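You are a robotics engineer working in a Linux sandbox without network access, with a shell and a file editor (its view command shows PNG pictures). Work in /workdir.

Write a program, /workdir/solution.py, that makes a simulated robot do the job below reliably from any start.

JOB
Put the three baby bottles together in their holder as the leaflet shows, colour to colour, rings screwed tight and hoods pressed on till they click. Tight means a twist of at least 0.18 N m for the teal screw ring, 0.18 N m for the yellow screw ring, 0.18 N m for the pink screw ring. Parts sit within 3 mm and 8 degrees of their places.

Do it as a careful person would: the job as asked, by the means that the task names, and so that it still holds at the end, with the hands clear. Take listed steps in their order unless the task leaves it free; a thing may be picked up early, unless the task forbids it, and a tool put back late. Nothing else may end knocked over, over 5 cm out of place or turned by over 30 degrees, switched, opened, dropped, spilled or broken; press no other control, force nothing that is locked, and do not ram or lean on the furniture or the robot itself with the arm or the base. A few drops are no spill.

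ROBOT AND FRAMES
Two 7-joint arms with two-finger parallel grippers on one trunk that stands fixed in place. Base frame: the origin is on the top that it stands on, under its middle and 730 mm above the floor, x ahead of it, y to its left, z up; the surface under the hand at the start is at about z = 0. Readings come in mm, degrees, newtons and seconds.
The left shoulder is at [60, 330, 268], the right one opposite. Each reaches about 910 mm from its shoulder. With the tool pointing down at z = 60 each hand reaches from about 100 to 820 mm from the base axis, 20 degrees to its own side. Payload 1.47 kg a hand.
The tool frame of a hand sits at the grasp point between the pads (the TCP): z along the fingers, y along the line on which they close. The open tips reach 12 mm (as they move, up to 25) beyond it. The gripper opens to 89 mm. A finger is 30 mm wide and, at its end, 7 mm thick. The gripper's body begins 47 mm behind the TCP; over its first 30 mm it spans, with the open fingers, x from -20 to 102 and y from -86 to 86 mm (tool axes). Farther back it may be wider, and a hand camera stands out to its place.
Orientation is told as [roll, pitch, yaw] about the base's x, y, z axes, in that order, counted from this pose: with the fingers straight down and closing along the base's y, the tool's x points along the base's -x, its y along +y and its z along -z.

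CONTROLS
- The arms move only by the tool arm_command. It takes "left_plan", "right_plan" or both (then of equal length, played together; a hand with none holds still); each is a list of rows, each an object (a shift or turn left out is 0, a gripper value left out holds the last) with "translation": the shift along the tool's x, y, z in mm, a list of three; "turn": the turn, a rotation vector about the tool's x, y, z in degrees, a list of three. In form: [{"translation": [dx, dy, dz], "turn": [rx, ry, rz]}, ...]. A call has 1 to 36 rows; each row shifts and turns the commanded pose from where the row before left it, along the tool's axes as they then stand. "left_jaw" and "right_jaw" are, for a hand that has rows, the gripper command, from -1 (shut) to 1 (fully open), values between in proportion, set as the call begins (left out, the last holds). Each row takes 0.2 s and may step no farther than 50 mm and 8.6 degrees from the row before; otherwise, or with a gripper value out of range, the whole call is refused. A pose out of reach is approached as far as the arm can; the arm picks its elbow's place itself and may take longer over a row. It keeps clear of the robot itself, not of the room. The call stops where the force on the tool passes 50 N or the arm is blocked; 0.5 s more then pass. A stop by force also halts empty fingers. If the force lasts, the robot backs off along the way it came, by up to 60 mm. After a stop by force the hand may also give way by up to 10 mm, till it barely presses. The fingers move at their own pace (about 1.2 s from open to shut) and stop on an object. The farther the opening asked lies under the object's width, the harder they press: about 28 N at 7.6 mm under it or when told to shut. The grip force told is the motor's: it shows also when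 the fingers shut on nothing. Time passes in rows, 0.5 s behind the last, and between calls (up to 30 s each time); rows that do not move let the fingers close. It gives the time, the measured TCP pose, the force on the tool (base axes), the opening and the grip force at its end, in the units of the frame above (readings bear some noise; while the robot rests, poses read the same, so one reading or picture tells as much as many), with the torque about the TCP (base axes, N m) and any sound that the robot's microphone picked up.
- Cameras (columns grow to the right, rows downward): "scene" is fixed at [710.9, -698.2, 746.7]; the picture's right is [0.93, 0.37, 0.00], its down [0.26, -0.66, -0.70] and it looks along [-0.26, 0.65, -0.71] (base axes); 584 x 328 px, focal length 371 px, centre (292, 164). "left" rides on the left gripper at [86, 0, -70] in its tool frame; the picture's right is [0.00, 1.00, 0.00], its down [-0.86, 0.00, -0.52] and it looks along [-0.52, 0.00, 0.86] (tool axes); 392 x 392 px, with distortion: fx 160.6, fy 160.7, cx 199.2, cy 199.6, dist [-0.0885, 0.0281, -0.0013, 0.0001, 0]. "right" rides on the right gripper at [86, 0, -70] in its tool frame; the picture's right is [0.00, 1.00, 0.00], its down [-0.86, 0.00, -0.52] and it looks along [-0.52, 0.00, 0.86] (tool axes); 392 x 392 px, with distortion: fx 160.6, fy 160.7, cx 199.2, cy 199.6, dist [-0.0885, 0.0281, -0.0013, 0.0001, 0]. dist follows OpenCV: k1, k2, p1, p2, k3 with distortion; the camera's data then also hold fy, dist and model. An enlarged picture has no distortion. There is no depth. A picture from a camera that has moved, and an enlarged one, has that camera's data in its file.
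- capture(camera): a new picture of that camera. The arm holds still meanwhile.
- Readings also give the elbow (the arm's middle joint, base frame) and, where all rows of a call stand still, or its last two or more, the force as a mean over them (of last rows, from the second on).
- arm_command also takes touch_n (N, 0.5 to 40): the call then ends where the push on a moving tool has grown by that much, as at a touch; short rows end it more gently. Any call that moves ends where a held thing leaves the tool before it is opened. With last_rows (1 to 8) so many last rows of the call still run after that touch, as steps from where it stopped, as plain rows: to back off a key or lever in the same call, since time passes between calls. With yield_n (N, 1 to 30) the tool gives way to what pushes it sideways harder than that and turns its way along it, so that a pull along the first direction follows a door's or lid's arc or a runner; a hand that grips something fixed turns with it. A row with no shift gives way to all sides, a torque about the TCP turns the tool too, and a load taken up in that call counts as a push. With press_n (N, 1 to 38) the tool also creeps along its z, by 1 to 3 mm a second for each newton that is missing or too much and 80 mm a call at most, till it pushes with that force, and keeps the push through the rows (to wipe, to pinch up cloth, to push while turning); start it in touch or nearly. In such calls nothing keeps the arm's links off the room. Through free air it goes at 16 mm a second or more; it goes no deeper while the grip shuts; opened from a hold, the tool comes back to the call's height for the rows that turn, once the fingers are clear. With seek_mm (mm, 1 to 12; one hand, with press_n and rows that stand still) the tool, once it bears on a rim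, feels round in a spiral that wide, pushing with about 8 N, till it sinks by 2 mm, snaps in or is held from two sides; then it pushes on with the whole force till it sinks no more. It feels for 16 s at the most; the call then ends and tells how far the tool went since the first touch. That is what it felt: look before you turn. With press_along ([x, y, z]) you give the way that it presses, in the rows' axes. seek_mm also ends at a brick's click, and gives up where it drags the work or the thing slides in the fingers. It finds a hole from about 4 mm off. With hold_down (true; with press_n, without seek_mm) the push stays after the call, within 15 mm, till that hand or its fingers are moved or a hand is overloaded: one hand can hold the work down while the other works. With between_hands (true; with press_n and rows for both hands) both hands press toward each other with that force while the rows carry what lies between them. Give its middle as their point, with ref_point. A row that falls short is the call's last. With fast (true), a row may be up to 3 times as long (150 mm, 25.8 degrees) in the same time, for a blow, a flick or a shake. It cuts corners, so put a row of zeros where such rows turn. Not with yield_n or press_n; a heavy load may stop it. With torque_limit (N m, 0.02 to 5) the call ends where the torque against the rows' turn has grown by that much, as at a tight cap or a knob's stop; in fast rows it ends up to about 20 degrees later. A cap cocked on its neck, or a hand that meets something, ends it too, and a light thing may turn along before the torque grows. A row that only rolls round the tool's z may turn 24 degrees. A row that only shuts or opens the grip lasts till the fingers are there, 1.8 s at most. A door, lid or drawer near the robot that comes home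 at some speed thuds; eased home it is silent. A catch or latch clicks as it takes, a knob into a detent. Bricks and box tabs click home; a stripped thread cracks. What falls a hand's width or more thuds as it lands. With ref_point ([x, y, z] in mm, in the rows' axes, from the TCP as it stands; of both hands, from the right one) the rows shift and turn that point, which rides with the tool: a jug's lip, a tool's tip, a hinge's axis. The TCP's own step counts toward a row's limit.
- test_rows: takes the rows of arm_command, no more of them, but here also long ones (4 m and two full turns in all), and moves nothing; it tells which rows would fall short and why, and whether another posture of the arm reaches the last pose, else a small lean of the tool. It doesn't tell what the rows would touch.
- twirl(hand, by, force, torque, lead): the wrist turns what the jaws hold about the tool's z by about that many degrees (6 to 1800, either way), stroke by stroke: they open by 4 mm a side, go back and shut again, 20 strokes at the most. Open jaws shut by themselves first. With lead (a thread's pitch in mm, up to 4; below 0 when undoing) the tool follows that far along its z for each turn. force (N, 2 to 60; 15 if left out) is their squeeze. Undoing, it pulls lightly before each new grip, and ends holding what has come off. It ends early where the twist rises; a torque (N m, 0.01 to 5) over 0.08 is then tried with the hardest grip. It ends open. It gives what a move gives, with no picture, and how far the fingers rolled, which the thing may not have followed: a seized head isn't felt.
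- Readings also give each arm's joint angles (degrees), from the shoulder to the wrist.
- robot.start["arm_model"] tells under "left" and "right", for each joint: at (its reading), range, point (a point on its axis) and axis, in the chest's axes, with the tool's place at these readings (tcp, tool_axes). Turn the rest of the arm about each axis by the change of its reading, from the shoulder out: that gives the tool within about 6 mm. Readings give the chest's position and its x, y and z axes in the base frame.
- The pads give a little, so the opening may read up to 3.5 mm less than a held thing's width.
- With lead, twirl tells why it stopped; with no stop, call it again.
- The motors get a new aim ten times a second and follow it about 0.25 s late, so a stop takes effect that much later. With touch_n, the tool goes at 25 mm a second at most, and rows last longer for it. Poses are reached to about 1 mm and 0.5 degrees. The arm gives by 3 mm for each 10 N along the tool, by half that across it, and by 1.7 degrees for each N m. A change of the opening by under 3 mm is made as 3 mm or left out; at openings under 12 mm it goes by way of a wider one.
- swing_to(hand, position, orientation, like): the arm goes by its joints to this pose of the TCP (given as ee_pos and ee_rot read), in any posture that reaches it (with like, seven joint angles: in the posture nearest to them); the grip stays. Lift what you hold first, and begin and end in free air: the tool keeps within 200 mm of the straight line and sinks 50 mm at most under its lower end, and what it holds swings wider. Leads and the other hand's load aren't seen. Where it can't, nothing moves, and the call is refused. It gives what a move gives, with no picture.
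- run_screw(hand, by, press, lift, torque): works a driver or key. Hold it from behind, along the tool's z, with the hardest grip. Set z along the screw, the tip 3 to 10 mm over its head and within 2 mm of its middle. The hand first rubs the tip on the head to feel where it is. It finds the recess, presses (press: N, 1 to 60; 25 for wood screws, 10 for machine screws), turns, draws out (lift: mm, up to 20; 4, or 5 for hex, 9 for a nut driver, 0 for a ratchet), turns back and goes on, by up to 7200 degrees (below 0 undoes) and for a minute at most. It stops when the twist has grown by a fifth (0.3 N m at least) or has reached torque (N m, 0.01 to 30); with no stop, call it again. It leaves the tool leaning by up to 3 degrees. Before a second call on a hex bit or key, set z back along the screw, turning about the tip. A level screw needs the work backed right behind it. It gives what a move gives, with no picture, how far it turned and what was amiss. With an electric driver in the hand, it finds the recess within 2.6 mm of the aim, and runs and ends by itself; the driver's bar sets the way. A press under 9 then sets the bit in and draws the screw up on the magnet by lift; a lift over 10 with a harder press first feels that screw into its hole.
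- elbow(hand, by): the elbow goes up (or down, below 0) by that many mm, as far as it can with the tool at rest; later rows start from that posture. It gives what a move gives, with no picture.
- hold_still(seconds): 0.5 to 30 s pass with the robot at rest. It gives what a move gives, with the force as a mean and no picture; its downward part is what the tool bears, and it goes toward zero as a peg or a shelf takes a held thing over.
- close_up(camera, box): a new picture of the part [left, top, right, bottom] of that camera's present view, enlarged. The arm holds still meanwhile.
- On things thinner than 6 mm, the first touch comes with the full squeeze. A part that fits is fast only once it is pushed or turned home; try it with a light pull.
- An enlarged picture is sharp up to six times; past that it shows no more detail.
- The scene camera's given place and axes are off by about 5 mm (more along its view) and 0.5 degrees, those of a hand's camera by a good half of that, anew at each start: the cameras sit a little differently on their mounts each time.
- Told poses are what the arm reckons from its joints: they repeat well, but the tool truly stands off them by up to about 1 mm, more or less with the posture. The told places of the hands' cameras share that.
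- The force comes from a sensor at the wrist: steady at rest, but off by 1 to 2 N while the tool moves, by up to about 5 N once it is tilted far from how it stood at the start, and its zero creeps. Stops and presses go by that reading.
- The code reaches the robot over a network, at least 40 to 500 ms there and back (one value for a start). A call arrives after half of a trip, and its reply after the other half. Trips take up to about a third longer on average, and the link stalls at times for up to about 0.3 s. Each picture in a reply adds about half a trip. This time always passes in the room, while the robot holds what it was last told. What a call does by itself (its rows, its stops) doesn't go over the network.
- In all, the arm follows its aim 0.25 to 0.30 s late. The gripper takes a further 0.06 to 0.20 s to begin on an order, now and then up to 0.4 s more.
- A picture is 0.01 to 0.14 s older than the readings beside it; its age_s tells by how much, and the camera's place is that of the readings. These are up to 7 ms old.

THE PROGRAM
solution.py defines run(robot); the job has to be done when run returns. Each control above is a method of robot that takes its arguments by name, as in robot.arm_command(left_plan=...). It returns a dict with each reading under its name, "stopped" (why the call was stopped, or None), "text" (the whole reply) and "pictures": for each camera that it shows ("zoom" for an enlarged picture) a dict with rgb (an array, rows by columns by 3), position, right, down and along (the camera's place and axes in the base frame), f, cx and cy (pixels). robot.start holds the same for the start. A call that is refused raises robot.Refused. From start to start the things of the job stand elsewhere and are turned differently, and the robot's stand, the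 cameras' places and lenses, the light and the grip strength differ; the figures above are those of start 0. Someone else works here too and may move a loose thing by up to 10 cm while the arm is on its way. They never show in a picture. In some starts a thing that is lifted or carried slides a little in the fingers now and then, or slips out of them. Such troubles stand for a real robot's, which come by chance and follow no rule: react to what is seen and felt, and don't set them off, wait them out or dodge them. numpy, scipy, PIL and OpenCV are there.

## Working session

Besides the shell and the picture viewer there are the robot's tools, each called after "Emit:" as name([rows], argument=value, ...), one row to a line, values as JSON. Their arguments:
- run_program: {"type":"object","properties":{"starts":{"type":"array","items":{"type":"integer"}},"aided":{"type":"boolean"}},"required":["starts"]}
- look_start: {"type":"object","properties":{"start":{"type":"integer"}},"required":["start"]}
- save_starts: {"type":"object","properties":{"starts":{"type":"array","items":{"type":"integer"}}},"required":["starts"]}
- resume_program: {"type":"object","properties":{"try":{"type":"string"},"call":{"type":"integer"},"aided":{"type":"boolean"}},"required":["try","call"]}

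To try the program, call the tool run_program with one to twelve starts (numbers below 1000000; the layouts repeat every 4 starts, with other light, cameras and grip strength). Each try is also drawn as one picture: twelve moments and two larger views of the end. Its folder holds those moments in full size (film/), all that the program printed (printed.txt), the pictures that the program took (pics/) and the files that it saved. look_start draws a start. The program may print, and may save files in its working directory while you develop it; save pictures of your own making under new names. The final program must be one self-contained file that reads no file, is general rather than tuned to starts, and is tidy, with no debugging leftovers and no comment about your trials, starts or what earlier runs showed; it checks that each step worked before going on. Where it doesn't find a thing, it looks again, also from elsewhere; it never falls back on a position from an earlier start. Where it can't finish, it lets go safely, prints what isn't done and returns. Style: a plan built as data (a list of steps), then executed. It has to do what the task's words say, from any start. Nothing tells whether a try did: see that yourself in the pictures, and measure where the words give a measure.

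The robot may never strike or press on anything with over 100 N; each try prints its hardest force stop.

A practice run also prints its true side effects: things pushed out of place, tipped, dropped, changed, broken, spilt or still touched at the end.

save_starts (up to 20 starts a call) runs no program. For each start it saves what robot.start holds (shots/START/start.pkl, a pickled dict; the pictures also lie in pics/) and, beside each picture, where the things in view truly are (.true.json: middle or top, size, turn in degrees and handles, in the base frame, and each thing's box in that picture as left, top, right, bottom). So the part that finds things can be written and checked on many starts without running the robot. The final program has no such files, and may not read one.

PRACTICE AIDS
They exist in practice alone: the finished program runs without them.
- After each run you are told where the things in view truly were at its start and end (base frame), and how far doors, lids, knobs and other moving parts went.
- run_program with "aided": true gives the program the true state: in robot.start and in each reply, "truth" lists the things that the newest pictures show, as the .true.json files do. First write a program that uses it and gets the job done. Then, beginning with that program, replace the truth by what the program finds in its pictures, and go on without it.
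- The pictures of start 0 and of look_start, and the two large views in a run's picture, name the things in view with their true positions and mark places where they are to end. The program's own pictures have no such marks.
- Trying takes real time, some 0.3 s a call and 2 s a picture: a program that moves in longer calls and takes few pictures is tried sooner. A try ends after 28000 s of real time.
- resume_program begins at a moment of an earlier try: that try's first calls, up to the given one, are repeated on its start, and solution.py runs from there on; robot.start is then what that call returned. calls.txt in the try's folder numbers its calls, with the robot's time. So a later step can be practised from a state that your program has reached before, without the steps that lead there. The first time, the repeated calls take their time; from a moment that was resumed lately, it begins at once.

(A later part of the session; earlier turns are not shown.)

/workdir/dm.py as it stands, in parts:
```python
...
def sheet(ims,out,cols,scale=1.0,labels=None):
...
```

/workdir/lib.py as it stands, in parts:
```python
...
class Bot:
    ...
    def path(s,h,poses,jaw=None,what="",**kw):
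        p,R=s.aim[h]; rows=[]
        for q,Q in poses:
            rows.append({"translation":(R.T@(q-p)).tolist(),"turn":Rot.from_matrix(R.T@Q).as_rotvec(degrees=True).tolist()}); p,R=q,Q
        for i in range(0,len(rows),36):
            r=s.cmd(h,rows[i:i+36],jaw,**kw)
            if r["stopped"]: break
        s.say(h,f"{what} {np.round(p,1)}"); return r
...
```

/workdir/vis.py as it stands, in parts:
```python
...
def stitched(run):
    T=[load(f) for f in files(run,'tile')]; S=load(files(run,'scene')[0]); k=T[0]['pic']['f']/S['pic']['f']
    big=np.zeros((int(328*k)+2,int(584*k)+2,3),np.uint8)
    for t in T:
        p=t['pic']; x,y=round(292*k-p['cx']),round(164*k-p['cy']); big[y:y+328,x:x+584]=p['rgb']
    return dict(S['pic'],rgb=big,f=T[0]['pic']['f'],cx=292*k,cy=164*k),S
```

```bash
cd /workdir; cat src/e_steps.py src/x_truth.py src/y_log.py
```

```text
# ---------------------------------------------------------------- the steps

HEADINGS = np.arange(0.0, 360.0, 15.0)
LOOK_BACK = 52.0        # the hand stands back this far, so that its camera is nearly over the spot
FINGER_REACH = 25.0
PINCH_DEPTH = 19.0      # the pads bear on a part this far beyond the grasp point
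THREAD_START = 106.0    # height of a ring's foot before its thread has caught


class Assembler:
    """Does the steps of the plan. Each raises Trouble if it fails, and may then be begun again."""

    def __init__(self, robot):
        self.bench = Bench()
        self.hands = Hands(robot, self.bench)
        self.eyes = Eyes(robot, self.hands, self.bench)

    # Ways to come at things from above.

    def from_above(self, spot, end, below, ignore=()):
        """Poses to look at a spot, to stand over it and to end at it."""
        position, axes = end
        back = position - LOOK_BACK * unit(axes[:, 0] * [1, 1, 0])
        height = self.bench.top_near(spot, spot, 110, ignore) + 22 + below
        height = max(height, position[2] + 20)
        return [(np.r_[back[:2], height], axes), (np.r_[position[:2], height], axes), end]

    def picking(self, part, axes):
        pinch = part.foot + UP * (KINDS[part.kind].grip - PINCH_DEPTH)
        return self.from_above(part.foot, (pinch - PINCH_DEPTH * axes[:, 2], axes), FINGER_REACH)

    def placing(self, hold, base, heading):
        kind = KINDS[hold.part.kind]
        axes = pointing_down(heading) @ Rotation.align_vectors([-UP], [hold.axis])[0].as_matrix()
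        foot = np.r_[base.foot[:2], THREAD_START if hold.part.kind == "ring" else kind.seat]
        position = foot - axes @ hold.foot
        return self.from_above(foot, (position, axes), max(position[2] - foot[2], FINGER_REACH), [hold.part])

    def stack(self, colour):
        return [part for part in self.bench.parts if part.colour == colour and part.placed]

    def ways_to_pick(self, hand, part, lean):
        choices = [self.picking(part, pointing_down(heading, lean)) for heading in HEADINGS]
        return self.hands.ways(hand, choices, hand_balls(KINDS[part.kind].wide), [part])

    def ways_to_place(self, hand, hold, base, origin=None):
        choices = [self.placing(hold, base, heading) for heading in HEADINGS]
        bulk = self.hands.bulk(hand, KINDS[hold.part.kind].wide, hold)
        return self.hands.ways(hand, choices, bulk, [hold.part, *self.stack(base.colour)], origin)

    def best_hand(self, part, base):
        """Ways to pick a part, for the hand that has the most room both there and at its place."""
        options = []
        for lean in (0.0, 12.0, -12.0, 24.0, -24.0):
            for hand in HANDS:
                picks = self.ways_to_pick(hand, part, lean)
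                if picks:
                    hold = hold_of(part, picks[0].poses[-1])
                    places = self.ways_to_place(hand, hold, base, picks[0].postures[0])
                    reach = np.linalg.norm((part.foot - self.hands.arms[hand].shoulder)[:2])
                    options += [(picks[0].merit + place.merit - 0.02 * abs(reach - 400) - 0.5 * abs(lean), picks)
                                for place in places[:1]]
            if any(merit > 12 for merit, _ in options):
                break
        if not options:
            raise Trouble(f"neither hand can bring the {part} to its place")
        return max(options, key=lambda option: option[0])[1]

    # Fitting a part.

    def loose_part(self, kind, colour):
        """Vents and nipples are all alike: the one nearest to the holder is taken."""
        hole = self.bench.find("hole", colour)
        spare = [part for part in self.bench.parts
                 if part.kind == kind and part.colour in (colour, None) and not part.placed]
        if not spare:
            raise Trouble(f"the {colour} {kind} is not to be seen")
        return min(spare, key=lambda part: (part.colour is None, np.linalg.norm(part.foot - hole.foot)))

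    def pick(self, part, base):
        hands, kind = self.hands, KINDS[part.kind]
        way = hands.begin(self.best_hand(part, base))
        hand, expected = way.hand, part.foot
        if not self.eyes.locate(hand, part) or np.linalg.norm(part.foot - expected) > 12:
            raise Moved(f"the {part} is not where it was")
        _, above, grasp = self.picking(part, way.poses[0][1])
        hands.move(hand, [above], kind.wide)
        if hands.move(hand, [grasp], touch=5, step=10):
            raise Moved(f"the fingers met something at the {part}")
        expected = part.foot
        if not self.eyes.locate(hand, part) or np.linalg.norm(part.foot - expected) > 4:
            raise Moved(f"the {part} is not between the fingers")
        hands.settle(hand, grasp, 1.0, tries=1)
        hands.grip(hand, kind.shut)
        if not kind.width[0] < hands.opening(hand) < kind.width[1]:
            hands.grip(hand, kind.wide)
            raise Moved(f"the fingers did not shut on the {part}")
        hands.holds[hand] = hold_of(part, hands.pose(hand))
        hands.rise(hand, self.bench.top_near(part.foot, part.foot, 110, [part]) + 30 + kind.grip + 30 * (part.kind == "vent"))
        self.check_hold(hand)
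        return hand

    def check_hold(self, hand):
        hold = self.hands.holds[hand]
        low, high = KINDS[hold.part.kind].width
        if not (low < self.hands.opening(hand) < high + 2 and self.eyes.measure_hold(hand)):
            raise Trouble(f"the {hold.part} has slipped out of the fingers")

    def place(self, hand, base):
        hands, part = self.hands, self.hands.holds[hand].part
        kind = KINDS[part.kind]
        way = hands.begin(self.ways_to_place(hand, hands.holds[hand], base))
        heading, expected = azimuth(way.poses[0][1][:, 0]), base.foot
        if not self.eyes.locate(hand, base) or np.linalg.norm(base.foot - expected) > 12:
            raise Moved(f"the {base} is not where it was")
        hands.move(hand, [self.placing(hands.holds[hand], base, heading)[1]])
        self.check_hold(hand)
        _, above, (position, axes) = self.placing(hands.holds[hand], base, heading)
        near = position + UP * (kind.entry + 6), axes
        hands.move(hand, [above])
        touched = hands.move(hand, [near], touch=5, step=10)
        if not touched:
            hands.settle(hand, near, 0.5)
            hands.move(hand, [hands.shifted(hand, -UP * (kind.entry + 10))], touch=3, step=3)
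        # A ring that has come to rest on the rim of the neck drops over it once it is let go.
        if hands.pose(hand)[0][2] - position[2] > (kind.entry + 1.5 if part.kind == "ring" else 3):
            raise Trouble(f"the {part} does not go onto the {base}")
        hands.grip(hand, kind.wide)
        hands.holds[hand] = None
        part.foot, part.axis, part.placed = np.r_[base.foot[:2], THREAD_START if part.kind == "ring" else kind.seat], UP, True
        hands.rise(hand, part.foot[2] + kind.height + FINGER_REACH + 20)

    def fit(self, kind, colour):
        base = self.bench.find(KINDS[kind].onto, colour)
        hand = next((hand for hand in HANDS if self.hands.holds[hand]), None)
        if hand is None:
            part = self.loose_part(kind, colour)
            hand = self.pick(part, base)
        part = self.hands.holds[hand].part
        part.colour = colour
        self.place(hand, base)
        expected = part.foot
        if not self.eyes.locate(hand, part) or np.linalg.norm(part.foot - expected) > 3:
            part.placed = False
            raise Moved(f"the {part} does not sit in its place")

    # Screwing a ring down.

    def inward(self, hand):
        """The way to aim a downward push, since the arm gives outward under it."""
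        position = self.hands.pose(hand)[0]
        return 0.25 * unit((self.hands.arms[hand].shoulder - position) * [1, 1, 0]) - UP

    def run_down(self, colour):
        """Turns the ring to the end of its thread, pushing so that the bottle stays behind."""
        hands, ring, kind = self.hands, self.bench.find("ring", colour), KINDS["ring"]
        ways = []
        for sweep in (240.0, 180.0, 120.0):
            def poses(heading):
                position = ring.foot + UP * kind.grip
                turning = [(position, pointing_down(heading - turn)) for turn in np.arange(0, sweep + 1, 30.0)]
                return self.from_above(ring.foot, turning[0], FINGER_REACH)[:2] + turning
            for hand in HANDS:
                ways += hands.ways(hand, [poses(heading) for heading in HEADINGS[::2]], hand_balls(kind.wide),
                                   self.stack(colour), bonus=np.full(len(HEADINGS), sweep / 15))
            if ways and max(way.merit for way in ways) > sweep / 15:
                break
        way = hands.begin(sorted(ways, key=lambda way: -way.merit))
        hand, expected = way.hand, ring.foot
        if not self.eyes.locate(hand, ring) or np.linalg.norm(ring.foot - expected) > 12:
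            raise Moved(f"the {ring} is not where it was")
        turns = [axes for _, axes in way.poses[2:]]
        sink = PITCH * (len(turns) - 1) / 12
        position = ring.foot + UP * (kind.grip + 1)
        hands.move(hand, [(np.r_[position[:2], way.poses[1][0][2]], turns[0])], kind.wide)
        if hands.move(hand, [(position, turns[0])], touch=5, step=10):
            raise Moved(f"the fingers met something at the {ring}")
        sunk = 0.0
        for _ in range(int(12 / sink)):
            hands.settle(hand, (position, turns[0]), 0.7, tries=1)
            hands.grip(hand, kind.shut)
            free = hands.aim[hand][0]
            pressed = free + 7 * self.inward(hand)
            hands.move(hand, [(pressed, turns[0])], step=3.5, rest=1)
            before = hands.pose(hand)[0][2]
            hands.move(hand, [(pressed - UP * sink * k / (len(turns) - 1), axes) for k, axes in enumerate(turns)][1:], turn=15)
            gain = before - hands.pose(hand)[0][2]
            sunk += gain
            position = np.r_[position[:2], hands.pose(hand)[0][2] + 1]
            hands.move(hand, [(np.r_[free[:2], position[2]], turns[-1])])
            hands.grip(hand, kind.wide)
            if sunk > 3.2 and gain < 0.6 * sink or sunk > 5.3:
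                break
            hands.move(hand, [(position, axes) for axes in turns[::-1]][1:], turn=15)
        ring.foot = ring.foot - UP * sunk
        hands.rise(hand, way.poses[1][0][2])
        if not self.eyes.locate(hand, ring) or ring.foot[2] > kind.seat + 2:
            raise Trouble(f"the {ring} has not run down its thread")

    def ways_to_tighten(self, colour):
        """Pairs of ways: for one hand to hold the bottle from the side, for the other to turn the ring."""
        hands, ring = self.hands, self.bench.find("ring", colour)
        row = azimuth(self.bench.find("hole", COLOURS[0]).foot - self.bench.find("hole", COLOURS[2]).foot)
        waist, top = np.r_[ring.foot[:2], 66.0], ring.foot + UP * (KINDS["ring"].grip + 1)
        pairs = []
        for side in (row + 90, row - 90):
            holding, turning = [], []
            for off, lean in ((0, 52), (0, 48), (-6, 52), (6, 52)):
                axes, out = pointing_down(side + off, lean), level(side + off)
                end = waist - 13 * axes[:, 2]
                holding.append([(end + out * back + UP * up, axes) for back, up in ((30, 125), (25, 80), (12, 20), (0, 0))])
            for off in (0, -10, 10):
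                axes = spin(UP, off) @ pointing_down(side + 180, 3)
                first, last = spin(UP, 12) @ axes, spin(UP, -12) @ axes
                turning.append([(top - 45 * level(side) + UP * 70, first), (top + UP * 45, first), (top, first), (top, last)])
            for holder in HANDS:
                turner = hands.other(holder)
                holds = hands.ways(holder, holding, hand_balls(70), self.stack(colour)[1:])[:12]
                turns = hands.ways(turner, turning, hand_balls(60), self.stack(colour))[:24]
                for hold in holds:
                    fixed = hands.body(holder, hold.postures[-1:], hand_balls(52))[0]
                    for turn in turns:
                        gap = gap_between(hands.body(turner, turn.postures, hand_balls(60)), fixed).min()
                        if gap > 0:
                            pairs.append((hold.merit + turn.merit + 2 * min(gap, 12), hold, turn))
        return [pair[1:] for pair in sorted(pairs, key=lambda pair: -pair[0])]

    def tighten(self, colour):
        hands, ring = self.hands, self.bench.find("ring", colour)
        pairs = self.ways_to_tighten(colour)
        if not pairs:
            raise Trouble(f"the {colour} bottle cannot be held from the side")
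        hold, turn = pairs[0]
        holder, turner = hold.hand, turn.hand
        hands.begin([hold], hand_balls(70))
        hands.move(holder, hold.poses[1:2], 70)
        if hands.move(holder, hold.poses[2:], touch=8, step=10):
            raise Trouble(f"the fingers met something beside the {colour} bottle")
        hands.settle(holder, hold.poses[-1], 0.8, tries=1)
        hands.grip(holder, 40)
        hands.go(turner, turn.postures[0], turn.poses[0])
        self.eyes.locate(turner, ring)
        top = ring.foot + UP * (KINDS["ring"].grip + 1)
        first = turn.poses[2][1]
        hands.move(turner, [(top + UP * 45, first)], 60)
        if hands.move(turner, [(top, first)], touch=6, step=10):
            raise Trouble(f"the fingers met something at the {ring}")
        hands.settle(turner, (top, first), 0.8, tries=1)
        top, twist = hands.aim[turner][0], 0.0
        for _ in range(16):
            zero = hands.moment(turner)[2]
            hands.grip(turner, 34)
            for angle in (6, 12, 18, 24):
                hands.move(turner, [(top, spin(UP, -angle) @ first)], rest=2)
                twist = hands.moment(turner)[2] - zero
                if twist > TWIST_AIMED:
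                    break
            hands.grip(turner, 60)
            if twist > TWIST_AIMED:
                break
            hands.move(turner, [(top, first)], turn=12)
        hands.move(turner, [(top + UP * 45, first), turn.poses[0]])
        leaving = np.vstack([hands.between(a, b) for a, b in zip(hold.postures, hold.postures[1:])])
        hands.stand_aside(turner, hands.body(holder, leaving, hand_balls(70)).reshape(-1, 4))
        hands.grip(holder, 70)
        hands.move(holder, hold.poses[-2::-1], step=20)
        if twist < TWIST_AIMED:
            raise Trouble(f"the {ring} has not come tight")

    # Pressing a hood on.

    def press(self, colour):
        hands, hood = self.hands, self.bench.find("hood", colour)
        top = hood.foot + UP * (KINDS["hood"].height + FINGER_REACH)
        choices = [self.from_above(hood.foot, (top, pointing_down(heading)), FINGER_REACH) for heading in HEADINGS]
        ways = [way for hand in HANDS for way in hands.ways(hand, choices, hand_balls(0), self.stack(colour))]
        way = hands.begin(sorted(ways, key=lambda way: -way.merit))
        hand, axes, expected = way.hand, way.poses[0][1], hood.foot
        if not self.eyes.locate(hand, hood) or np.linalg.norm(hood.foot - expected) > 12:
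            raise Moved(f"the {hood} is not where it was")
        top = hood.foot + UP * (KINDS["hood"].height + FINGER_REACH)
        hands.grip(hand, 0)
        hands.move(hand, [(np.r_[top[:2], way.poses[1][0][2]], axes), (top + UP * 8, axes)])
        hands.settle(hand, (top, axes), 0.7)
        zero = hands.force(hand)
        hands.move(hand, [hands.shifted(hand, -UP * 16)], touch=3, step=3)
        hands.sounds.clear()
        for _ in range(16):
            drift = (hands.pose(hand)[0] - top) * [1, 1, 0]
            push = (hands.force(hand) - zero)[2]
            if hands.sounds or push > 45:
                break
            hands.move(hand, [hands.shifted(hand, np.clip((47 - push) / 3.5, 0.7, 3.5) * self.inward(hand) - 0.7 * drift)], rest=1)
        hands.move(hand, [(top + UP * 4, axes), (top + UP * 40, axes)], step=10)
        hands.grip(hand, 60)
        if not hands.sounds:
            raise Trouble(f"the {hood} has not clicked")

    # Beginning and ending.

    def survey(self):
        self.eyes.survey()

    def recover(self):
        for hand in HANDS:
            self.hands.rise(hand, 230)
        self.eyes.search()

    def stand_clear(self):
        for hand in HANDS:
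            self.hands.rise(hand, 280)


Step = namedtuple("Step", "says action arguments")


def make_plan():
    """The leaflet's steps in their order, each for all three bottles."""
    plan = [Step("find the parts", Assembler.survey, ())]
    for kind in ("bottle", "vent", "nipple"):
        plan += [Step(f"fit the {kind} ({colour})", Assembler.fit, (kind, colour)) for colour in COLOURS]
    for colour in COLOURS:
        plan += [Step(f"set the {colour} ring on", Assembler.fit, ("ring", colour)),
                 Step(f"screw the {colour} ring down", Assembler.run_down, (colour,)),
                 Step(f"tighten the {colour} ring", Assembler.tighten, (colour,))]
    for colour in COLOURS:
        plan += [Step(f"set the {colour} hood on", Assembler.fit, ("hood", colour)),
                 Step(f"press the {colour} hood till it clicks", Assembler.press, (colour,))]
    return plan + [Step("take the hands clear", Assembler.stand_clear, ())]


def run(robot):
    assembler, plan = Assembler(robot), make_plan()
    for index, step in enumerate(plan):
        for _ in range(3):
            try:
                print(step.says)
                step.action(assembler, *step.arguments)
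                break
            except Trouble as trouble:
                print(f"{step.says}: {trouble}")
                assembler.recover()
        else:
            print("Not done:", "; ".join(step.says for step in plan[index:]))
            return
    print("All three bottles are put together.")

NAMES={"vented bottle":"bottle","vent tube":"vent","bottle nipple":"nipple","screw ring":"ring","bottle hood":"hood"}
def things(truth):
    out=[]
    for t in truth or []:
        for n,k in NAMES.items():
            if n in t["name"]:
                c=t["name"].split()[0]; c=c if c in COLOURS else None
                out.append((k,c,np.array(t["centre"],float)-UP*KINDS[k].height/2,t))
        if t["name"]=="bottle holder":
            a=t["yaw"]
            for c,v in zip(COLOURS,(-86,0,86)): out.append(("hole",c,np.r_[t["centre"][:2],43.0]+v*level(a),t))
    return out
class Eyes:
    def __init__(s,robot,hands,bench):
        s.robot,s.hands,s.bench=robot,hands,bench; s.mounts={}
        for h in HANDS:
            p,R=hands.pose(h); v=View(robot.start["pictures"][h]); s.mounts[h]=(R.T@(v.position-p),R.T@v.axes)
        pickle.dump(robot.start,open("start.pkl","wb"))
    def keep(s,r,name,**info):
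        pic=list(r["pictures"].values())[0]
        pickle.dump(dict(pic=pic,reading={k:v for k,v in s.hands.reading.items() if k not in("pictures","text","truth")},truth=r.get("truth"),**info),open(f"d{LOG.n:04d}_{name}.pkl","wb"))
        return things(r.get("truth"))
    def close(s,hand,foot,axis,kind,name,margin=14,**info):
        p,R=s.hands.pose(hand); t,Q=s.mounts[hand]; v=View(s.robot.start["pictures"][hand],p+R@t,R@Q); K=KINDS[kind]
        ring=level(np.arange(0,360,30.))*(K.radius+margin)
        pts=v.project(np.vstack([foot+ring,foot+axis*K.height+ring])); lo,hi=pts.min(0),pts.max(0)
        half=np.clip((hi-lo).max()/2,33,196); mid=np.clip((lo+hi)/2,half,392-half)
        return s.keep(s.robot.close_up(camera=hand,box=[float(x) for x in np.r_[mid-half,mid+half]]),name,hand=hand,kind=kind,**info)
    def locate(s,hand,part):
        T=[t for t in s.close(hand,part.foot,part.axis,part.kind,"locate_"+part.kind,guess=part.foot,colour=part.colour,placed=part.placed) if t[0]==part.kind and t[1] in(part.colour,None)]
        if not T: return False
        t=min(T,key=lambda t:np.linalg.norm(t[2]-part.foot))
        LOG.note("   seen",part,np.round(t[2],1),"off",np.round(t[2]-part.foot,1),"tilt",t[3]["tilt"],"yaw",t[3]["yaw"])
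        if np.linalg.norm(t[2]-part.foot)>25 or t[3]["tilt"]>10: return False
        part.foot=t[2]; return True
    def measure_hold(s,hand):
        hold=s.hands.holds[hand]; part=hold.part; p,R=s.hands.pose(hand); foot=p+R@hold.foot
        T=[t for t in s.close(hand,foot,R@hold.axis,part.kind,"hold_"+part.kind,guess=foot,colour=part.colour) if t[0]==part.kind and t[1] in(part.colour,None)]
        if not T: return False
        t=min(T,key=lambda t:np.linalg.norm(t[2]-foot)); f=R.T@(t[2]-p)
        LOG.note("   held",part,np.round(f,1),"change",np.round(f-hold.foot,1),"tilt",t[3]["tilt"])
        if np.linalg.norm(f-hold.foot)>2.6 or t[3]["tilt"]>2: print(f"slide: {part}",np.round(f-hold.foot,1),"tilt",t[3]["tilt"])
        if np.linalg.norm(t[2]-foot)>25: return False
        s.hands.holds[hand]=Hold(part,f,hold.axis); return True
    def search(s):
        T=s.keep(s.robot.capture(camera="scene"),"search")
        for hand in HANDS: T+=s.keep(s.robot.capture(camera=hand),"search",hand=hand)
        T=list({(t[0],t[1],tuple(t[2])):t for t in T}.values())
        held=[h.part for h in s.hands.holds.values() if h]; lost=[]
        for part in s.bench.parts:
            C=[t for t in T if t[0]==part.kind and t[1] in(part.colour,None) and np.linalg.norm(t[2]-part.foot)<5]
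            if C: T=[t for t in T if t is not C[0]]
            else: lost.append(part)
        for part in lost:
            C=[t for t in T if t[0]==part.kind and t[1] in(part.colour,None)]
            if not C: continue
            t=C[0]; print(f"search: {part} from",np.round(part.foot),"to",t[3]["centre"],"tilt",t[3]["tilt"],"yaw",t[3]["yaw"],t[3]["foot_top_z"])
            if part in held:
                hand=[h for h in HANDS if s.hands.holds[h] and s.hands.holds[h].part is part][0]
                if np.linalg.norm(t[2]-s.hands.pose(hand)[0])<100: continue
                s.hands.holds[hand]=None
            part.foot=t[2]
            if t[3]["tilt"]>10: s.bench.parts.remove(part)
    def survey(s):
        H=s.hands; b=s.bench
        for hand in HANDS:
            H.rise(hand,400)
        for hand in HANDS:
            p,R=H.pose(hand); arm=H.arms[hand]; bearing=azimuth(p-arm.shoulder)
            head=bearing+np.clip(wrap(azimuth(p-[150,0,0])-bearing),-120,120)
            q=H.posture(hand); q[6]=-arm.mirror*wrap(head-bearing); q[5]+=20
            q,ok=arm.solve(p,pointing_down(head,25),q[None],keep_first=True)
            H.go(hand,q[0]); s.keep(s.robot.capture(camera=hand),"leaflet",hand=hand)
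        T=s.keep(s.robot.capture(camera="scene"),"scene")
        for x in (0,260):
            for y in (0,146): T+=s.keep(s.robot.close_up(camera="scene",box=[x,y,x+324,y+182]),"tile")
        T=list({(t[0],t[1],tuple(t[2])):t for t in T}.values())
        b.parts=[Part(k,c,f,placed=k=="hole") for k,c,f,_ in T]
        b.stands=[p.foot[:2] for p in b.parts if p.kind=="vent"]
        mid=b.find("hole","yellow").foot
        b.leaflet=min([(439,-38,257,-48,1),(431,17,254,-19,.5),(404,-66,318,-214,47.5),(443,129,263,-20,1)],key=lambda l:np.hypot(l[0]-mid[0],l[1]-mid[1]))[2:]
        if len(b.parts)!=18: print("survey: parts",len(b.parts))
        for hand,kinds in (("left",("hood","ring","nipple")),("right",("bottle","vent"))):
            c=np.mean([p.foot for p in b.parts if p.kind in kinds],0)
            ch=[[(np.r_[c[:2],340]-86*level(h),pointing_down(h,-20))] for h in HEADINGS]
            H.begin(H.ways(hand,ch,hand_balls(89))); s.keep(s.robot.capture(camera=hand),"station",hand=hand)
            ch=[[(np.r_[mid[:2],170],pointing_down(h-t)) for t in (0,45,90,135,180)] for h in HEADINGS]
            way=H.begin(H.ways(hand,ch,hand_balls(89)))
            for k in (0,2,4):
                if k: H.move(hand,way.poses[k-1:k+1],turn=23)
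                p,R=H.pose(hand); t,Q=s.mounts[hand]; v=View(s.robot.start["pictures"][hand],p+R@t,R@Q)
                pts=v.project(np.vstack([b.find("hole",c).foot+level(np.arange(0,360,30.))*48 for c in COLOURS])); lo,hi=pts.min(0),pts.max(0)
                half=np.clip((hi-lo).max()/2,33,196); m=np.clip((lo+hi)/2,half,392-half)
                s.keep(s.robot.close_up(camera=hand,box=[float(x) for x in np.r_[m-half,m+half]]),"calib",hand=hand)
import pickle, time, builtins
class Logged:
    """Development wrapper: logs each call."""
    def __init__(s, robot):
        s.r=robot; s.start=robot.start; s.Refused=robot.Refused; s.n=0; s.last=robot.start; s.f=open("log.txt","w")
    def note(s,*a):
        s.f.write(" ".join(str(x) for x in a)+"\n"); s.f.flush()
    def __getattr__(s,name):
        fn=getattr(s.r,name)
        def call(**kw):
            s.n+=1
            try: r=fn(**kw)
            except s.Refused as e:
                s.note(s.n,name,"REFUSED",e,kw); raise
            h=kw.get("hand") or ("left" if "left_plan" in kw else "right" if "right_plan" in kw else None)
            if h:
                s.last=r
                o={k.replace(h+"_",""):(len(v) if k.endswith("plan") else round((v+1)*44.5) if k.endswith("jaw") else v) for k,v in kw.items() if k not in("hand","position","orientation","like")}
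                j=np.round(r[h+"_joint angles"]).astype(int).tolist()
                ex=f" want {np.round(kw['like']).astype(int).tolist()}" if "like" in kw and np.abs(np.array(kw["like"])-j).max()>3 else ""
                s.note(f"{s.n} [{r['time_s']:.0f}] {h[0]} {name[:5]} {o if o else ''} p{r[h+'_ee_pos']} r{r[h+'_ee_rot']} F{r[h+'_wrist_force']} M{r[h+'_moment'][2]} w{r[h+'_grip_width']} g{r[h+'_grasp_force']} J{j}{ex}".replace("'","").replace(", ",","),(r["stopped"] or "")[:90],r.get("heard") or "")
            else:
                s.note(s.n,name,kw.get("camera",""),r.get("heard") or "")
            s.reply=r
            return r
        return call
_run=run
def run(robot):
    global LOG, print
    LOG=Logged(robot); t=time.time(); c=time.process_time()
    def print(*a):
        LOG.note("##",*a); builtins.print(f"[{LOG.n} {LOG.last['time_s']:.0f}]",*a) if ":" in " ".join(map(str,a)) or "All three" in str(a[0]) else None
    try: _run(LOG)
    finally: print(f"real: {time.time()-t:.0f} s, cpu {time.process_time()-c:.0f} s")
```

```bash
cd /workdir; cat vis.py scn.py hm.py; cat lg.sh dm.py; cat mock.py | head -120; ls runs/025_start5 | head -80
```

```text
import pickle,glob,os,sys,time,json
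from dm import sheet
for _f in os.environ.get("SRC","a_base b_arm c_motion d_view d_find").split(): exec(compile(open(f'/workdir/src/{_f}.py').read(),_f,'exec'))
exec(open('/workdir/src/x_truth.py').read().split("class Eyes")[0])
np.set_printoptions(suppress=True,linewidth=200,precision=2)
RUNS=['022_start1','022_start2']+[f'025_start{k}' for k in range(4,12)]
LEAF=[np.r_[np.array(c[:2])+96.5*level(c[2]-90)[:2],c[2]-90] for c in ((162,-47,92),(159,-19,90),(250,-276,138),(171,-24,94))]
def load(f): return pickle.load(open(f,'rb'))
def files(run,pat): return sorted(glob.glob(f'/workdir/runs/{run}/d*_{pat}.pkl'))
def draw(view,parts,scale=1,tint=(1.06,1,.9)):
    im=cv2.resize(np.clip(view.colours,0,255).astype(np.uint8),None,fx=scale,fy=scale,interpolation=cv2.INTER_CUBIC)
    for p in parts:
        s=sketch_of(p.kind,p.to_own(view.position),2.)
        for q in view.project(p.to_base(s.edges))*scale-.5: cv2.circle(im,(int(q[0]*16),int(q[1]*16)),9,(255,0,0),-1,cv2.LINE_AA,4)
    return im
_arms={}
def robot_balls(st,R,own=None):
    out=[MAST_BALLS]
    for h in HANDS:
        arm=Arm(st,h); L,H=arm.balls(np.array([R[h+'_joint angles']]),hand_balls(R[h+'_grip_width']))
        if h==own:
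            b=hand_balls(R[h+'_grip_width'])[:20]; out.append(np.c_[b[:,:3]@axes_of(R[h+'_ee_rot']).T+R[h+'_ee_pos'],b[:,3]])
        else: out+=[L[0],H[0]]
    return np.vstack(out)
def truth_parts(T):
    return [Part(k,c,f,stage=SET if k=='hole' or f[2]>12 else LOOSE) for k,c,f,t in things(T) if t['tilt']<8]
def wanted():
    return [Part(k,c if k not in('vent','nipple') else None,np.array([0,0,43. if k=='hole' else 9.]),stage=SET if k=='hole' else LOOSE) for k in KINDS for c in COLOURS]
def stitched(run):
    T=[load(f) for f in files(run,'tile')]; S=load(files(run,'scene')[0]); k=T[0]['pic']['f']/S['pic']['f']
    big=np.zeros((int(328*k)+2,int(584*k)+2,3),np.uint8)
    for t in T:
        p=t['pic']; x,y=round(292*k-p['cx']),round(164*k-p['cy']); big[y:y+328,x:x+584]=p['rgb']
    return dict(S['pic'],rgb=big,f=T[0]['pic']['f'],cx=292*k,cy=164*k),S
from vis import *
def test(name,pic,st,R,T,L):
    t=time.time(); v=View(pic,tint_of(st['pictures']['scene']['rgb'])); v.balls=robot_balls(st,R)
    lf,lm=find_leaflet(v); B=find_board(v); t1=time.time()
    Wd=wanted(); F=scan(v,Wd,lambda p:[p],B); P=truth_parts(T); E=[]; bad=[]
    for w,m in F.items():
        c=[p for p in P if p.kind==w.kind and p.hue==w.hue]; e=min((m.part.foot-p.foot for p in c),key=np.linalg.norm,default=np.ones(3)*99)
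        if np.linalg.norm(e)>42: bad.append(f"{w}@{m.part.foot[:2].round()} {m.merit:.2f}")
        else: E.append(np.r_[e[:2],m.merit,w.kind=='hole'])
    E=np.array(E); off=E[E[:,3]>0,:2].mean(0)
    print(name,np.linalg.norm(np.diff(B[:3],axis=0),axis=1).astype(int),'n',len(E),'off',off.round(0),'resid %.0f'%np.abs(E[:,:2]-off).max(),'min %.2f'%E[:,2].min(),'leaf',(lf-L-np.r_[off,0]).round(0),'%.2f'%lm,'t %.1f %.1f'%(t1-t,time.time()-t1),bad,[str(w) for w in Wd if w not in F])
    return v,F
if __name__=="__main__":
  for s in range(int(sys.argv[1]),20,2):
    st=load(f'shots/{s}/start.pkl'); test(s,st['pictures']['scene'],st,st,json.load(open(f'shots/{s}/pics/000_scene.true.json'))['things'],LEAF[s%4])
  for r in RUNS[int(sys.argv[1])::2]:
    pic,S=stitched(r); test(r,pic,load(f'runs/{r}/start.pkl'),S['reading'],S['truth'],LEAF[int(r.split('start')[1])%4])
from scn import *
COL=dict(teal=(0,200,200),yellow=(255,255,0),pink=(255,60,160),blue=(40,90,255),tan=(150,90,30),white=(200,200,200))
def paint(v): return np.clip(sum(v.hues[h][...,None]*np.array(c) for h,c in COL.items()),0,255).astype(np.uint8)
if __name__=="__main__":
  ims=[]
  for r in sys.argv[1:]:
    pic,S=stitched(r); st=load(f'runs/{r}/start.pkl'); v=View(pic,tint_of(st['pictures']['scene']['rgb'])); v.balls=robot_balls(st,S['reading']); print(tint_of(st['pictures']['scene']['rgb']))
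    im=paint(v)
    for h in ('yellow','tan','blue'):
        for q in v.project(v.position+blots(v,h)): cv2.circle(im,tuple(q.astype(int).tolist()),9,{'yellow':(0,255,0),'tan':(255,0,0),'blue':(255,255,255)}[h],2)
    ims+=[pic['rgb'],im]
  sheet(ims,'pics/m.png',2,.66)
#!/bin/bash
# lg.sh run from to
awk -v a=$2 -v b=$3 '{ if ($1+0>0) n=$1+0; if (n>=a && n<=b) print }' runs/$1/log.txt | grep -v -E "^[0-9]+ (close_up|capture) *(left|right|scene)? *$" | sed 's/arm_c //; s/ J\[[^]]*\]//; s/plan: //; s/stopped in row//; s/the force on the tool.*/TOUCH/; s/; the commanded.*//' | cut -c1-${4:-170}
import sys,pickle,glob,numpy as np,cv2
from PIL import Image
def sheet(ims,out,cols,scale=1.0,labels=None):
    h=max(i.shape[0] for i in ims); w=max(i.shape[1] for i in ims); rows=(len(ims)+cols-1)//cols
    W=np.zeros((rows*h,cols*w,3),np.uint8)
    for k,i in enumerate(ims):
        i=np.ascontiguousarray(i).copy()
        if labels: cv2.putText(i,labels[k],(3,14),0,.5,(255,255,0),1,cv2.LINE_AA)
        W[k//cols*h:k//cols*h+i.shape[0],k%cols*w:k%cols*w+i.shape[1]]=i
    if scale!=1: W=cv2.resize(W,None,fx=scale,fy=scale,interpolation=cv2.INTER_AREA if scale<1 else cv2.INTER_CUBIC)
    Image.fromarray(W).save(out)
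if __name__=="__main__":
    fs=sys.argv[3:]
    sheet([pickle.load(open(f,'rb'))['pic']['rgb'] for f in fs],"pics/m.png",int(sys.argv[1]),float(sys.argv[2]),[f.split('/')[-1][1:-4] for f in fs])
"""kinematic mock of the robot: for catching python errors and planning failures"""
import sys,os,json,pickle,time,numpy as np,importlib.util
from scipy.spatial.transform import Rotation as Rot
spec=importlib.util.spec_from_file_location("sol","/workdir/solution.py"); S=importlib.util.module_from_spec(spec); sys.modules["sol"]=S; spec.loader.exec_module(S)
class Mock:
    class Refused(Exception): pass
    def __init__(s,n):
        s.start=pickle.load(open(f"/workdir/shots/{n}/start.pkl","rb")); s.A={h:S.Arm(s.start,h) for h in S.HANDS}
        s.q={h:np.array(s.start[h+"_joint angles"]) for h in S.HANDS}; s.w={h:88.8 for h in S.HANDS}; s.t=0
        s.cmd={h:s.A[h].pose(s.q[h]) for h in S.HANDS}
        T={}
        for m in range(n%4,20,4):
            for t in json.load(open(f"/workdir/shots/{m}/pics/000_scene.true.json"))["things"]:
                if not any(o["name"]==t["name"] and np.linalg.norm(np.subtract(o["centre"],t["centre"]))<30 for o in T.values()): T[len(T)]=t
        s.T=list(T.values()); s.held={h:None for h in S.HANDS}; s.F={h:0 for h in S.HANDS}; s.M=0; s.heard=None; s.tw={}
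    def kind(s,t): return next((k for n,k in S.NAMES.items() if n in t["name"]),None)
    def reply(s,stopped=None,**kw):
        r=dict(stopped=stopped,text="",time_s=s.t,truth=[dict(t) for t in s.T],**kw)
        if s.heard: r["heard"]=s.heard; s.heard=None
        for h in S.HANDS:
            p,R=s.A[h].pose(s.q[h]); r.update({h+"_ee_pos":np.round(p,1).tolist(),h+"_ee_rot":np.round(S.rpy_of(R),1).tolist(),h+"_joint angles":np.round(s.q[h],1).tolist(),h+"_grip_width":round(s.w[h],1),h+"_grasp_force":0,h+"_wrist_force":[0,0,round(s.F[h],1)],h+"_moment":[0,0,round(s.M,2)]})
        return r
    def carry(s,h):
        if s.held[h] and s.kind(s.held[h][0]) and not s.held[h][2]:
            t,off,_=s.held[h]; p,R=s.A[h].pose(s.q[h]); t["centre"]=(p+R@off).tolist()
    def floor(s,h,p):
        if s.held[h] and not s.held[h][2]:
            t,off,_=s.held[h]; k=S.KINDS[s.kind(t)]; hold=[x for x in s.T if x["name"]=="bottle holder"][0]
            if np.linalg.norm(p[:2]-hold["centre"][:2])<100: return (106 if s.kind(t)=="ring" else k.seat)+k.height/2+off[2]
        elif s.held[h] and s.kind(s.held[h][0])=="ring": return s.held[h][0]["centre"][2]-10.5+36
        elif s.w[h]<5: return 186
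        return -99
    def arm_command(s,**kw):
        h="left" if "left_plan" in kw else "right"; rows=kw[h+"_plan"]; assert 1<=len(rows)<=36
        if h+"_jaw" in kw:
            w=(kw[h+"_jaw"]+1)*44.5; p,R=s.A[h].pose(s.q[h]); s.t+=1
            if w>s.w[h]: s.w[h]=w; s.held[h]=None; s.M=0
            else:
                s.w[h]=w
                for t in s.T:
                    k=s.kind(t)
                    if k and np.linalg.norm(p[:2]-t["centre"][:2])<12:
                        K=S.KINDS[k]; W=np.mean(K.width); side=R[2,2]>-.8
                        if w<W and (k=="bottle" if side else abs(t["centre"][2]-K.height/2+K.grip-p[2])<4):
                            s.w[h]=W; s.held[h]=(t,R.T@(t["centre"]-p),t["centre"][2]>100 or side)
        stopped=None; s.t+=.7
        for row in rows:
            tr,tu=np.array(row["translation"]),np.array(row["turn"])
            if np.linalg.norm(tr)>50 or np.linalg.norm(tu)>(24 if np.hypot(*tu[:2])<.05 else 8.6): raise s.Refused(f"row {row}")
            p,R=s.cmd[h]; p,R=p+R@tr,R@Rot.from_rotvec(tu,degrees=True).as_matrix(); s.cmd[h]=(p,R); s.t+=max(.2,np.linalg.norm(tr)/25*("touch_n" in kw))
            if s.held[h] and s.held[h][2] and s.kind(s.held[h][0])=="ring" and tu[2]>0:
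                t=s.held[h][0]; a=s.tw[t["name"]]=s.tw.get(t["name"],0)+tu[2]; t["centre"][2]=116.5-np.clip(a-200,0,660)/120
                if s.held[s.other(h)]: s.tw[t["name"]+"t"]=b=s.tw.get(t["name"]+"t",0)+tu[2]; s.M=b/200
            z=s.floor(h,p); s.F[h]=max(0,z-p[2])*1.5; p=np.r_[p[:2],max(z,p[2])]
            if s.F[h]>24 and s.w[h]<5: s.heard="snap"
            q,ok=s.A[h].solve(p,R,s.q[h][None]); s.q[h]=q[0]; s.carry(h)
            if not ok[0]: print("   mock: out of reach",h,np.round(p),np.round(q))
            if "touch_n" in kw and s.F[h]>0: stopped="changed by as much as was asked"; s.cmd[h]=(p,R); s.F[h]=0; break
        return s.reply(stopped)
    def other(s,h): return "left" if h=="right" else "right"
    def swing_to(s,hand,position,orientation,like):
        q,ok=s.A[hand].solve(np.array(position),S.axes_of(orientation),np.array([like])); s.t+=2.5
        if not ok[0]: raise s.Refused("unreachable")
        s.q[hand]=q[0]; s.cmd[hand]=s.A[hand].pose(q[0]); s.carry(hand); return s.reply()
    def capture(s,camera): return s.reply(pictures={camera:s.start["pictures"][camera]})
    def close_up(s,camera,box): return s.reply(pictures={"zoom":s.start["pictures"][camera]})
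if __name__=="__main__":
    n=int(sys.argv[1]); d=f"/tmp/mock{n}"; os.makedirs(d,exist_ok=True); os.chdir(d); S.run(Mock(n))
calls.txt
d0004_leaflet.pkl
d0006_leaflet.pkl
d0007_scene.pkl
d0008_tile.pkl
d0009_tile.pkl
d0010_tile.pkl
d0011_tile.pkl
d0014_station.pkl
d0016_calib.pkl
d0018_calib.pkl
d0020_calib.pkl
d0022_station.pkl
d0025_calib.pkl
d0027_calib.pkl
d0029_calib.pkl
d0031_locate_bottle.pkl
d0034_locate_bottle.pkl
d0037_hold_bottle.pkl
d0040_locate_hole.pkl
d0042_hold_bottle.pkl
d0048_locate_bottle.pkl
d0050_locate_bottle.pkl
d0053_locate_bottle.pkl
d0056_hold_bottle.pkl
d0058_locate_hole.pkl
d0060_hold_bottle.pkl
d0065_search.pkl
d0066_search.pkl
d0067_search.pkl
d0069_locate_hole.pkl
d0071_hold_bottle.pkl
d0077_locate_bottle.pkl
d0079_locate_bottle.pkl
d0082_locate_bottle.pkl
d0085_hold_bottle.pkl
d0087_locate_hole.pkl
d0089_hold_bottle.pkl
d0095_locate_bottle.pkl
d0098_locate_vent.pkl
d0101_locate_vent.pkl
d0104_hold_vent.pkl
d0106_locate_bottle.pkl
d0108_hold_vent.pkl
d0117_locate_vent.pkl
d0119_locate_vent.pkl
d0122_locate_vent.pkl
d0126_search.pkl
d0127_search.pkl
d0128_search.pkl
d0130_locate_vent.pkl
d0133_locate_vent.pkl
d0136_hold_vent.pkl
d0139_locate_bottle.pkl
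d0141_hold_vent.pkl
d0148_locate_vent.pkl
d0150_search.pkl
d0151_search.pkl
d0152_search.pkl
d0153_search.pkl
d0154_search.pkl
d0155_search.pkl
d0156_search.pkl
d0157_search.pkl
d0158_search.pkl
film
film.png
log.txt
pics
printed.txt
solution.py
start.pkl
```

```bash
cd /workdir; cat > /tmp/s1.py <<'E'
import sys; sys.path.insert(0,'/workdir')
from vis import *
ims=[stitched(r)[0]['rgb'] for r in ('025_start4','025_start9','025_start10','025_start11')]
sheet(ims,'/workdir/pics/m.png',2,.8)
E
python3 /tmp/s1.py
```

```text
(no output)
```

View /workdir/pics/m.png

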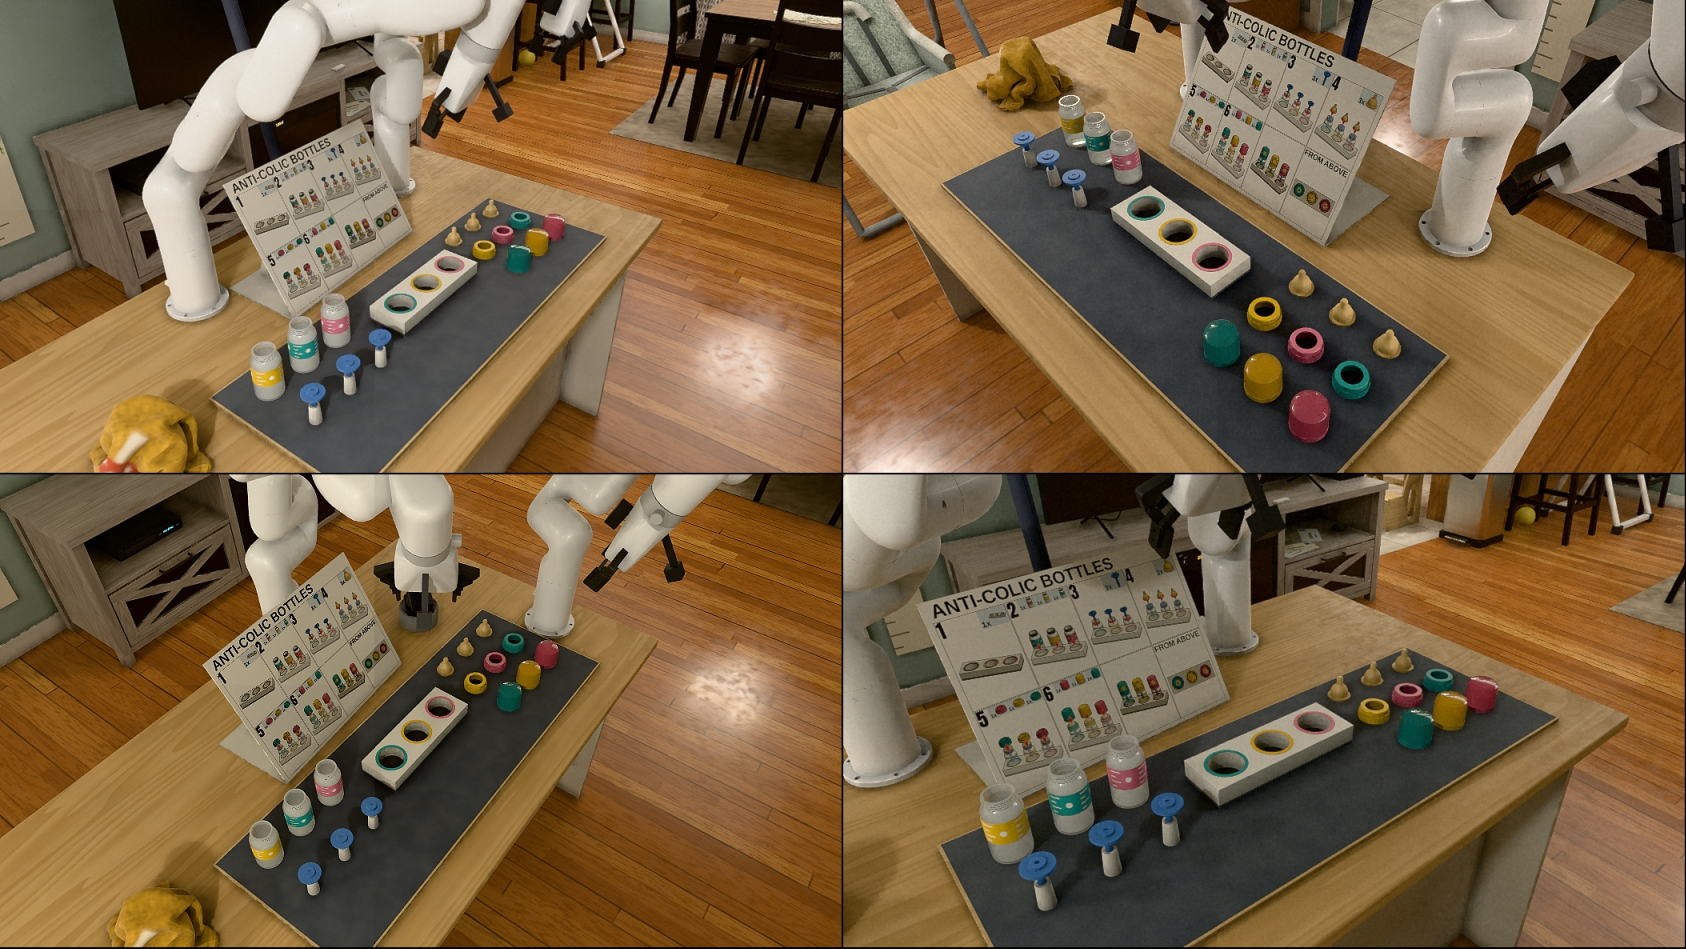

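```bash
cd /workdir; (python3 scn.py 0 > /tmp/o0 2>&1 &  python3 scn.py 1 > /tmp/o1 2>&1; wait); cat /tmp/o0 /tmp/o1
```

```text
0 [894 324] n 18 off [-8. -0.] resid 8 min 0.58 leaf [-2. -9.  0.] 0.55 t 0.5 2.8 [] []
2 [901 318] n 18 off [-0.  6.] resid 10 min 0.53 leaf [-4.  1.  1.] 0.67 t 0.4 2.6 [] []
4 [310 871] n 17 off [ 14. -12.] resid 18 min 0.56 leaf [  8. -11.   0.] 0.57 t 0.4 2.4 [] ['yellow hole']
6 [892 321] n 18 off [10. -0.] resid 7 min 0.65 leaf [ 3. -3. -1.] 0.65 t 0.2 3.0 [] []
8 [320 805] n 18 off [-2. 16.] resid 14 min 0.53 leaf [-2. -7.  1.] 0.57 t 0.2 2.7 [] []
10 [647 233] n 18 off [-5. -4.] resid 10 min 0.47 leaf [-4.  1.  0.] 0.63 t 0.2 2.8 [] []
12 [320 896] n 18 off [4. 1.] resid 8 min 0.56 leaf [-1. -4. -2.] 0.54 t 0.2 2.8 [] []
14 [742 233] n 18 off [4. 3.] resid 9 min 0.48 leaf [ 6. -4. -0.] 0.69 t 0.2 2.6 [] []
16 [320 890] n 18 off [  3. -22.] resid 5 min 0.56 leaf [ 0. -5. -0.] 0.62 t 0.3 2.8 [] []
18 [933 304] n 15 off [-6. -2.] resid 4 min 0.50 leaf [ 2. -3.  0.] 0.68 t 0.3 3.1 [] ['nipple', 'nipple', 'nipple']
022_start1 [897 326] n 18 off [-16.  13.] resid 7 min 0.73 leaf [-2.  3.  1.] 0.62 t 0.3 3.7 [] []
025_start4 [319 882] n 18 off [ 14. -17.] resid 12 min 0.68 leaf [13. -8.  1.] 0.59 t 0.4 2.9 [] []
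025_start6 [894 321] n 18 off [ 9. -1.] resid 6 min 0.90 leaf [ 5. -0. -1.] 0.66 t 0.4 3.7 [] []
025_start8 [319 897] n 18 off [-3. 14.] resid 6 min 0.78 leaf [-1. -5.  0.] 0.59 t 0.4 3.2 [] []
025_start10 [661 243] n 18 off [-4. -4.] resid 3 min 0.72 leaf [-6.  2.  0.] 0.71 t 0.4 3.8 [] []
/workdir/scn.py:10: RuntimeWarning: Mean of empty slice.
  E=np.array(E); off=E[E[:,3]>0,:2].mean(0)
numpy/_core/_methods.py:136: RuntimeWarning: invalid value encountered in divide
  ret = um.true_divide(
1 [889 319] n 18 off [-16.  14.] resid 9 min 0.53 leaf [-2.  4.  1.] 0.59 t 0.5 3.0 [] []
3 [320 905] n 18 off [-1.  1.] resid 8 min 0.52 leaf [-10.  42.   0.] 0.44 t 0.3 2.7 [] []
5 [310 890] n 18 off [-11.   5.] resid 11 min 0.43 leaf [ -2. -11.   0.] 0.56 t 0.3 2.1 [] []
7 [319 834] n 16 off [  6. -11.] resid 6 min 0.50 leaf [-1.  4.  0.] 0.42 t 0.3 2.3 [] ['yellow bottle', 'vent']
9 [894 320] n 18 off [ 2. 10.] resid 5 min 0.53 leaf [-1.  6. -0.] 0.50 t 0.3 2.7 [] []
11 [281 952] n 15 off [-3.  1.] resid 6 min 0.51 leaf [ 51. -43.  -5.] 0.41 t 0.3 2.8 [] ['nipple', 'nipple', 'nipple']
13 [310 885] n 18 off [6. 6.] resid 10 min 0.48 leaf [ 1. -5. -0.] 0.63 t 0.3 2.4 [] []
15 [172 876] n 14 off [nan nan] resid nan min 0.45 leaf [nan nan -0.] 0.56 t 0.3 2.4 [] ['yellow bottle', 'teal hole', 'yellow hole', 'pink hole']
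17 [315 740] n 18 off [4. 4.] resid 7 min 0.55 leaf [-3. -4.  0.] 0.56 t 0.4 2.5 [] []
19 [271 917] n 13 off [5. 1.] resid 19 min 0.56 leaf [12. -3. -0.] 0.57 t 0.3 2.7 [] ['nipple', 'nipple', 'nipple', 'yellow hole', 'pink hole']
022_start2 [908 325] n 18 off [-1.  4.] resid 5 min 0.75 leaf [-3.  1.  1.] 0.72 t 0.4 3.1 [] []
025_start5 [901 319] n 18 off [-11.   3.] resid 4 min 0.59 leaf [-2. -7.  1.] 0.62 t 0.5 2.8 [] []
025_start7 [325 835] n 17 off [  7. -11.] resid 4 min 0.42 leaf [ 8. 21.  5.] 0.47 t 0.3 3.4 [] ['vent']
025_start9 [899 324] n 18 off [ 2. 10.] resid 3 min 0.73 leaf [-0.  5.  0.] 0.59 t 0.3 3.6 [] []
025_start11 [291 958] n 15 off [-4.  1.] resid 6 min 0.68 leaf [ 42. -39.  -4.] 0.47 t 0.4 3.7 [] ['nipple', 'nipple', 'nipple']
```

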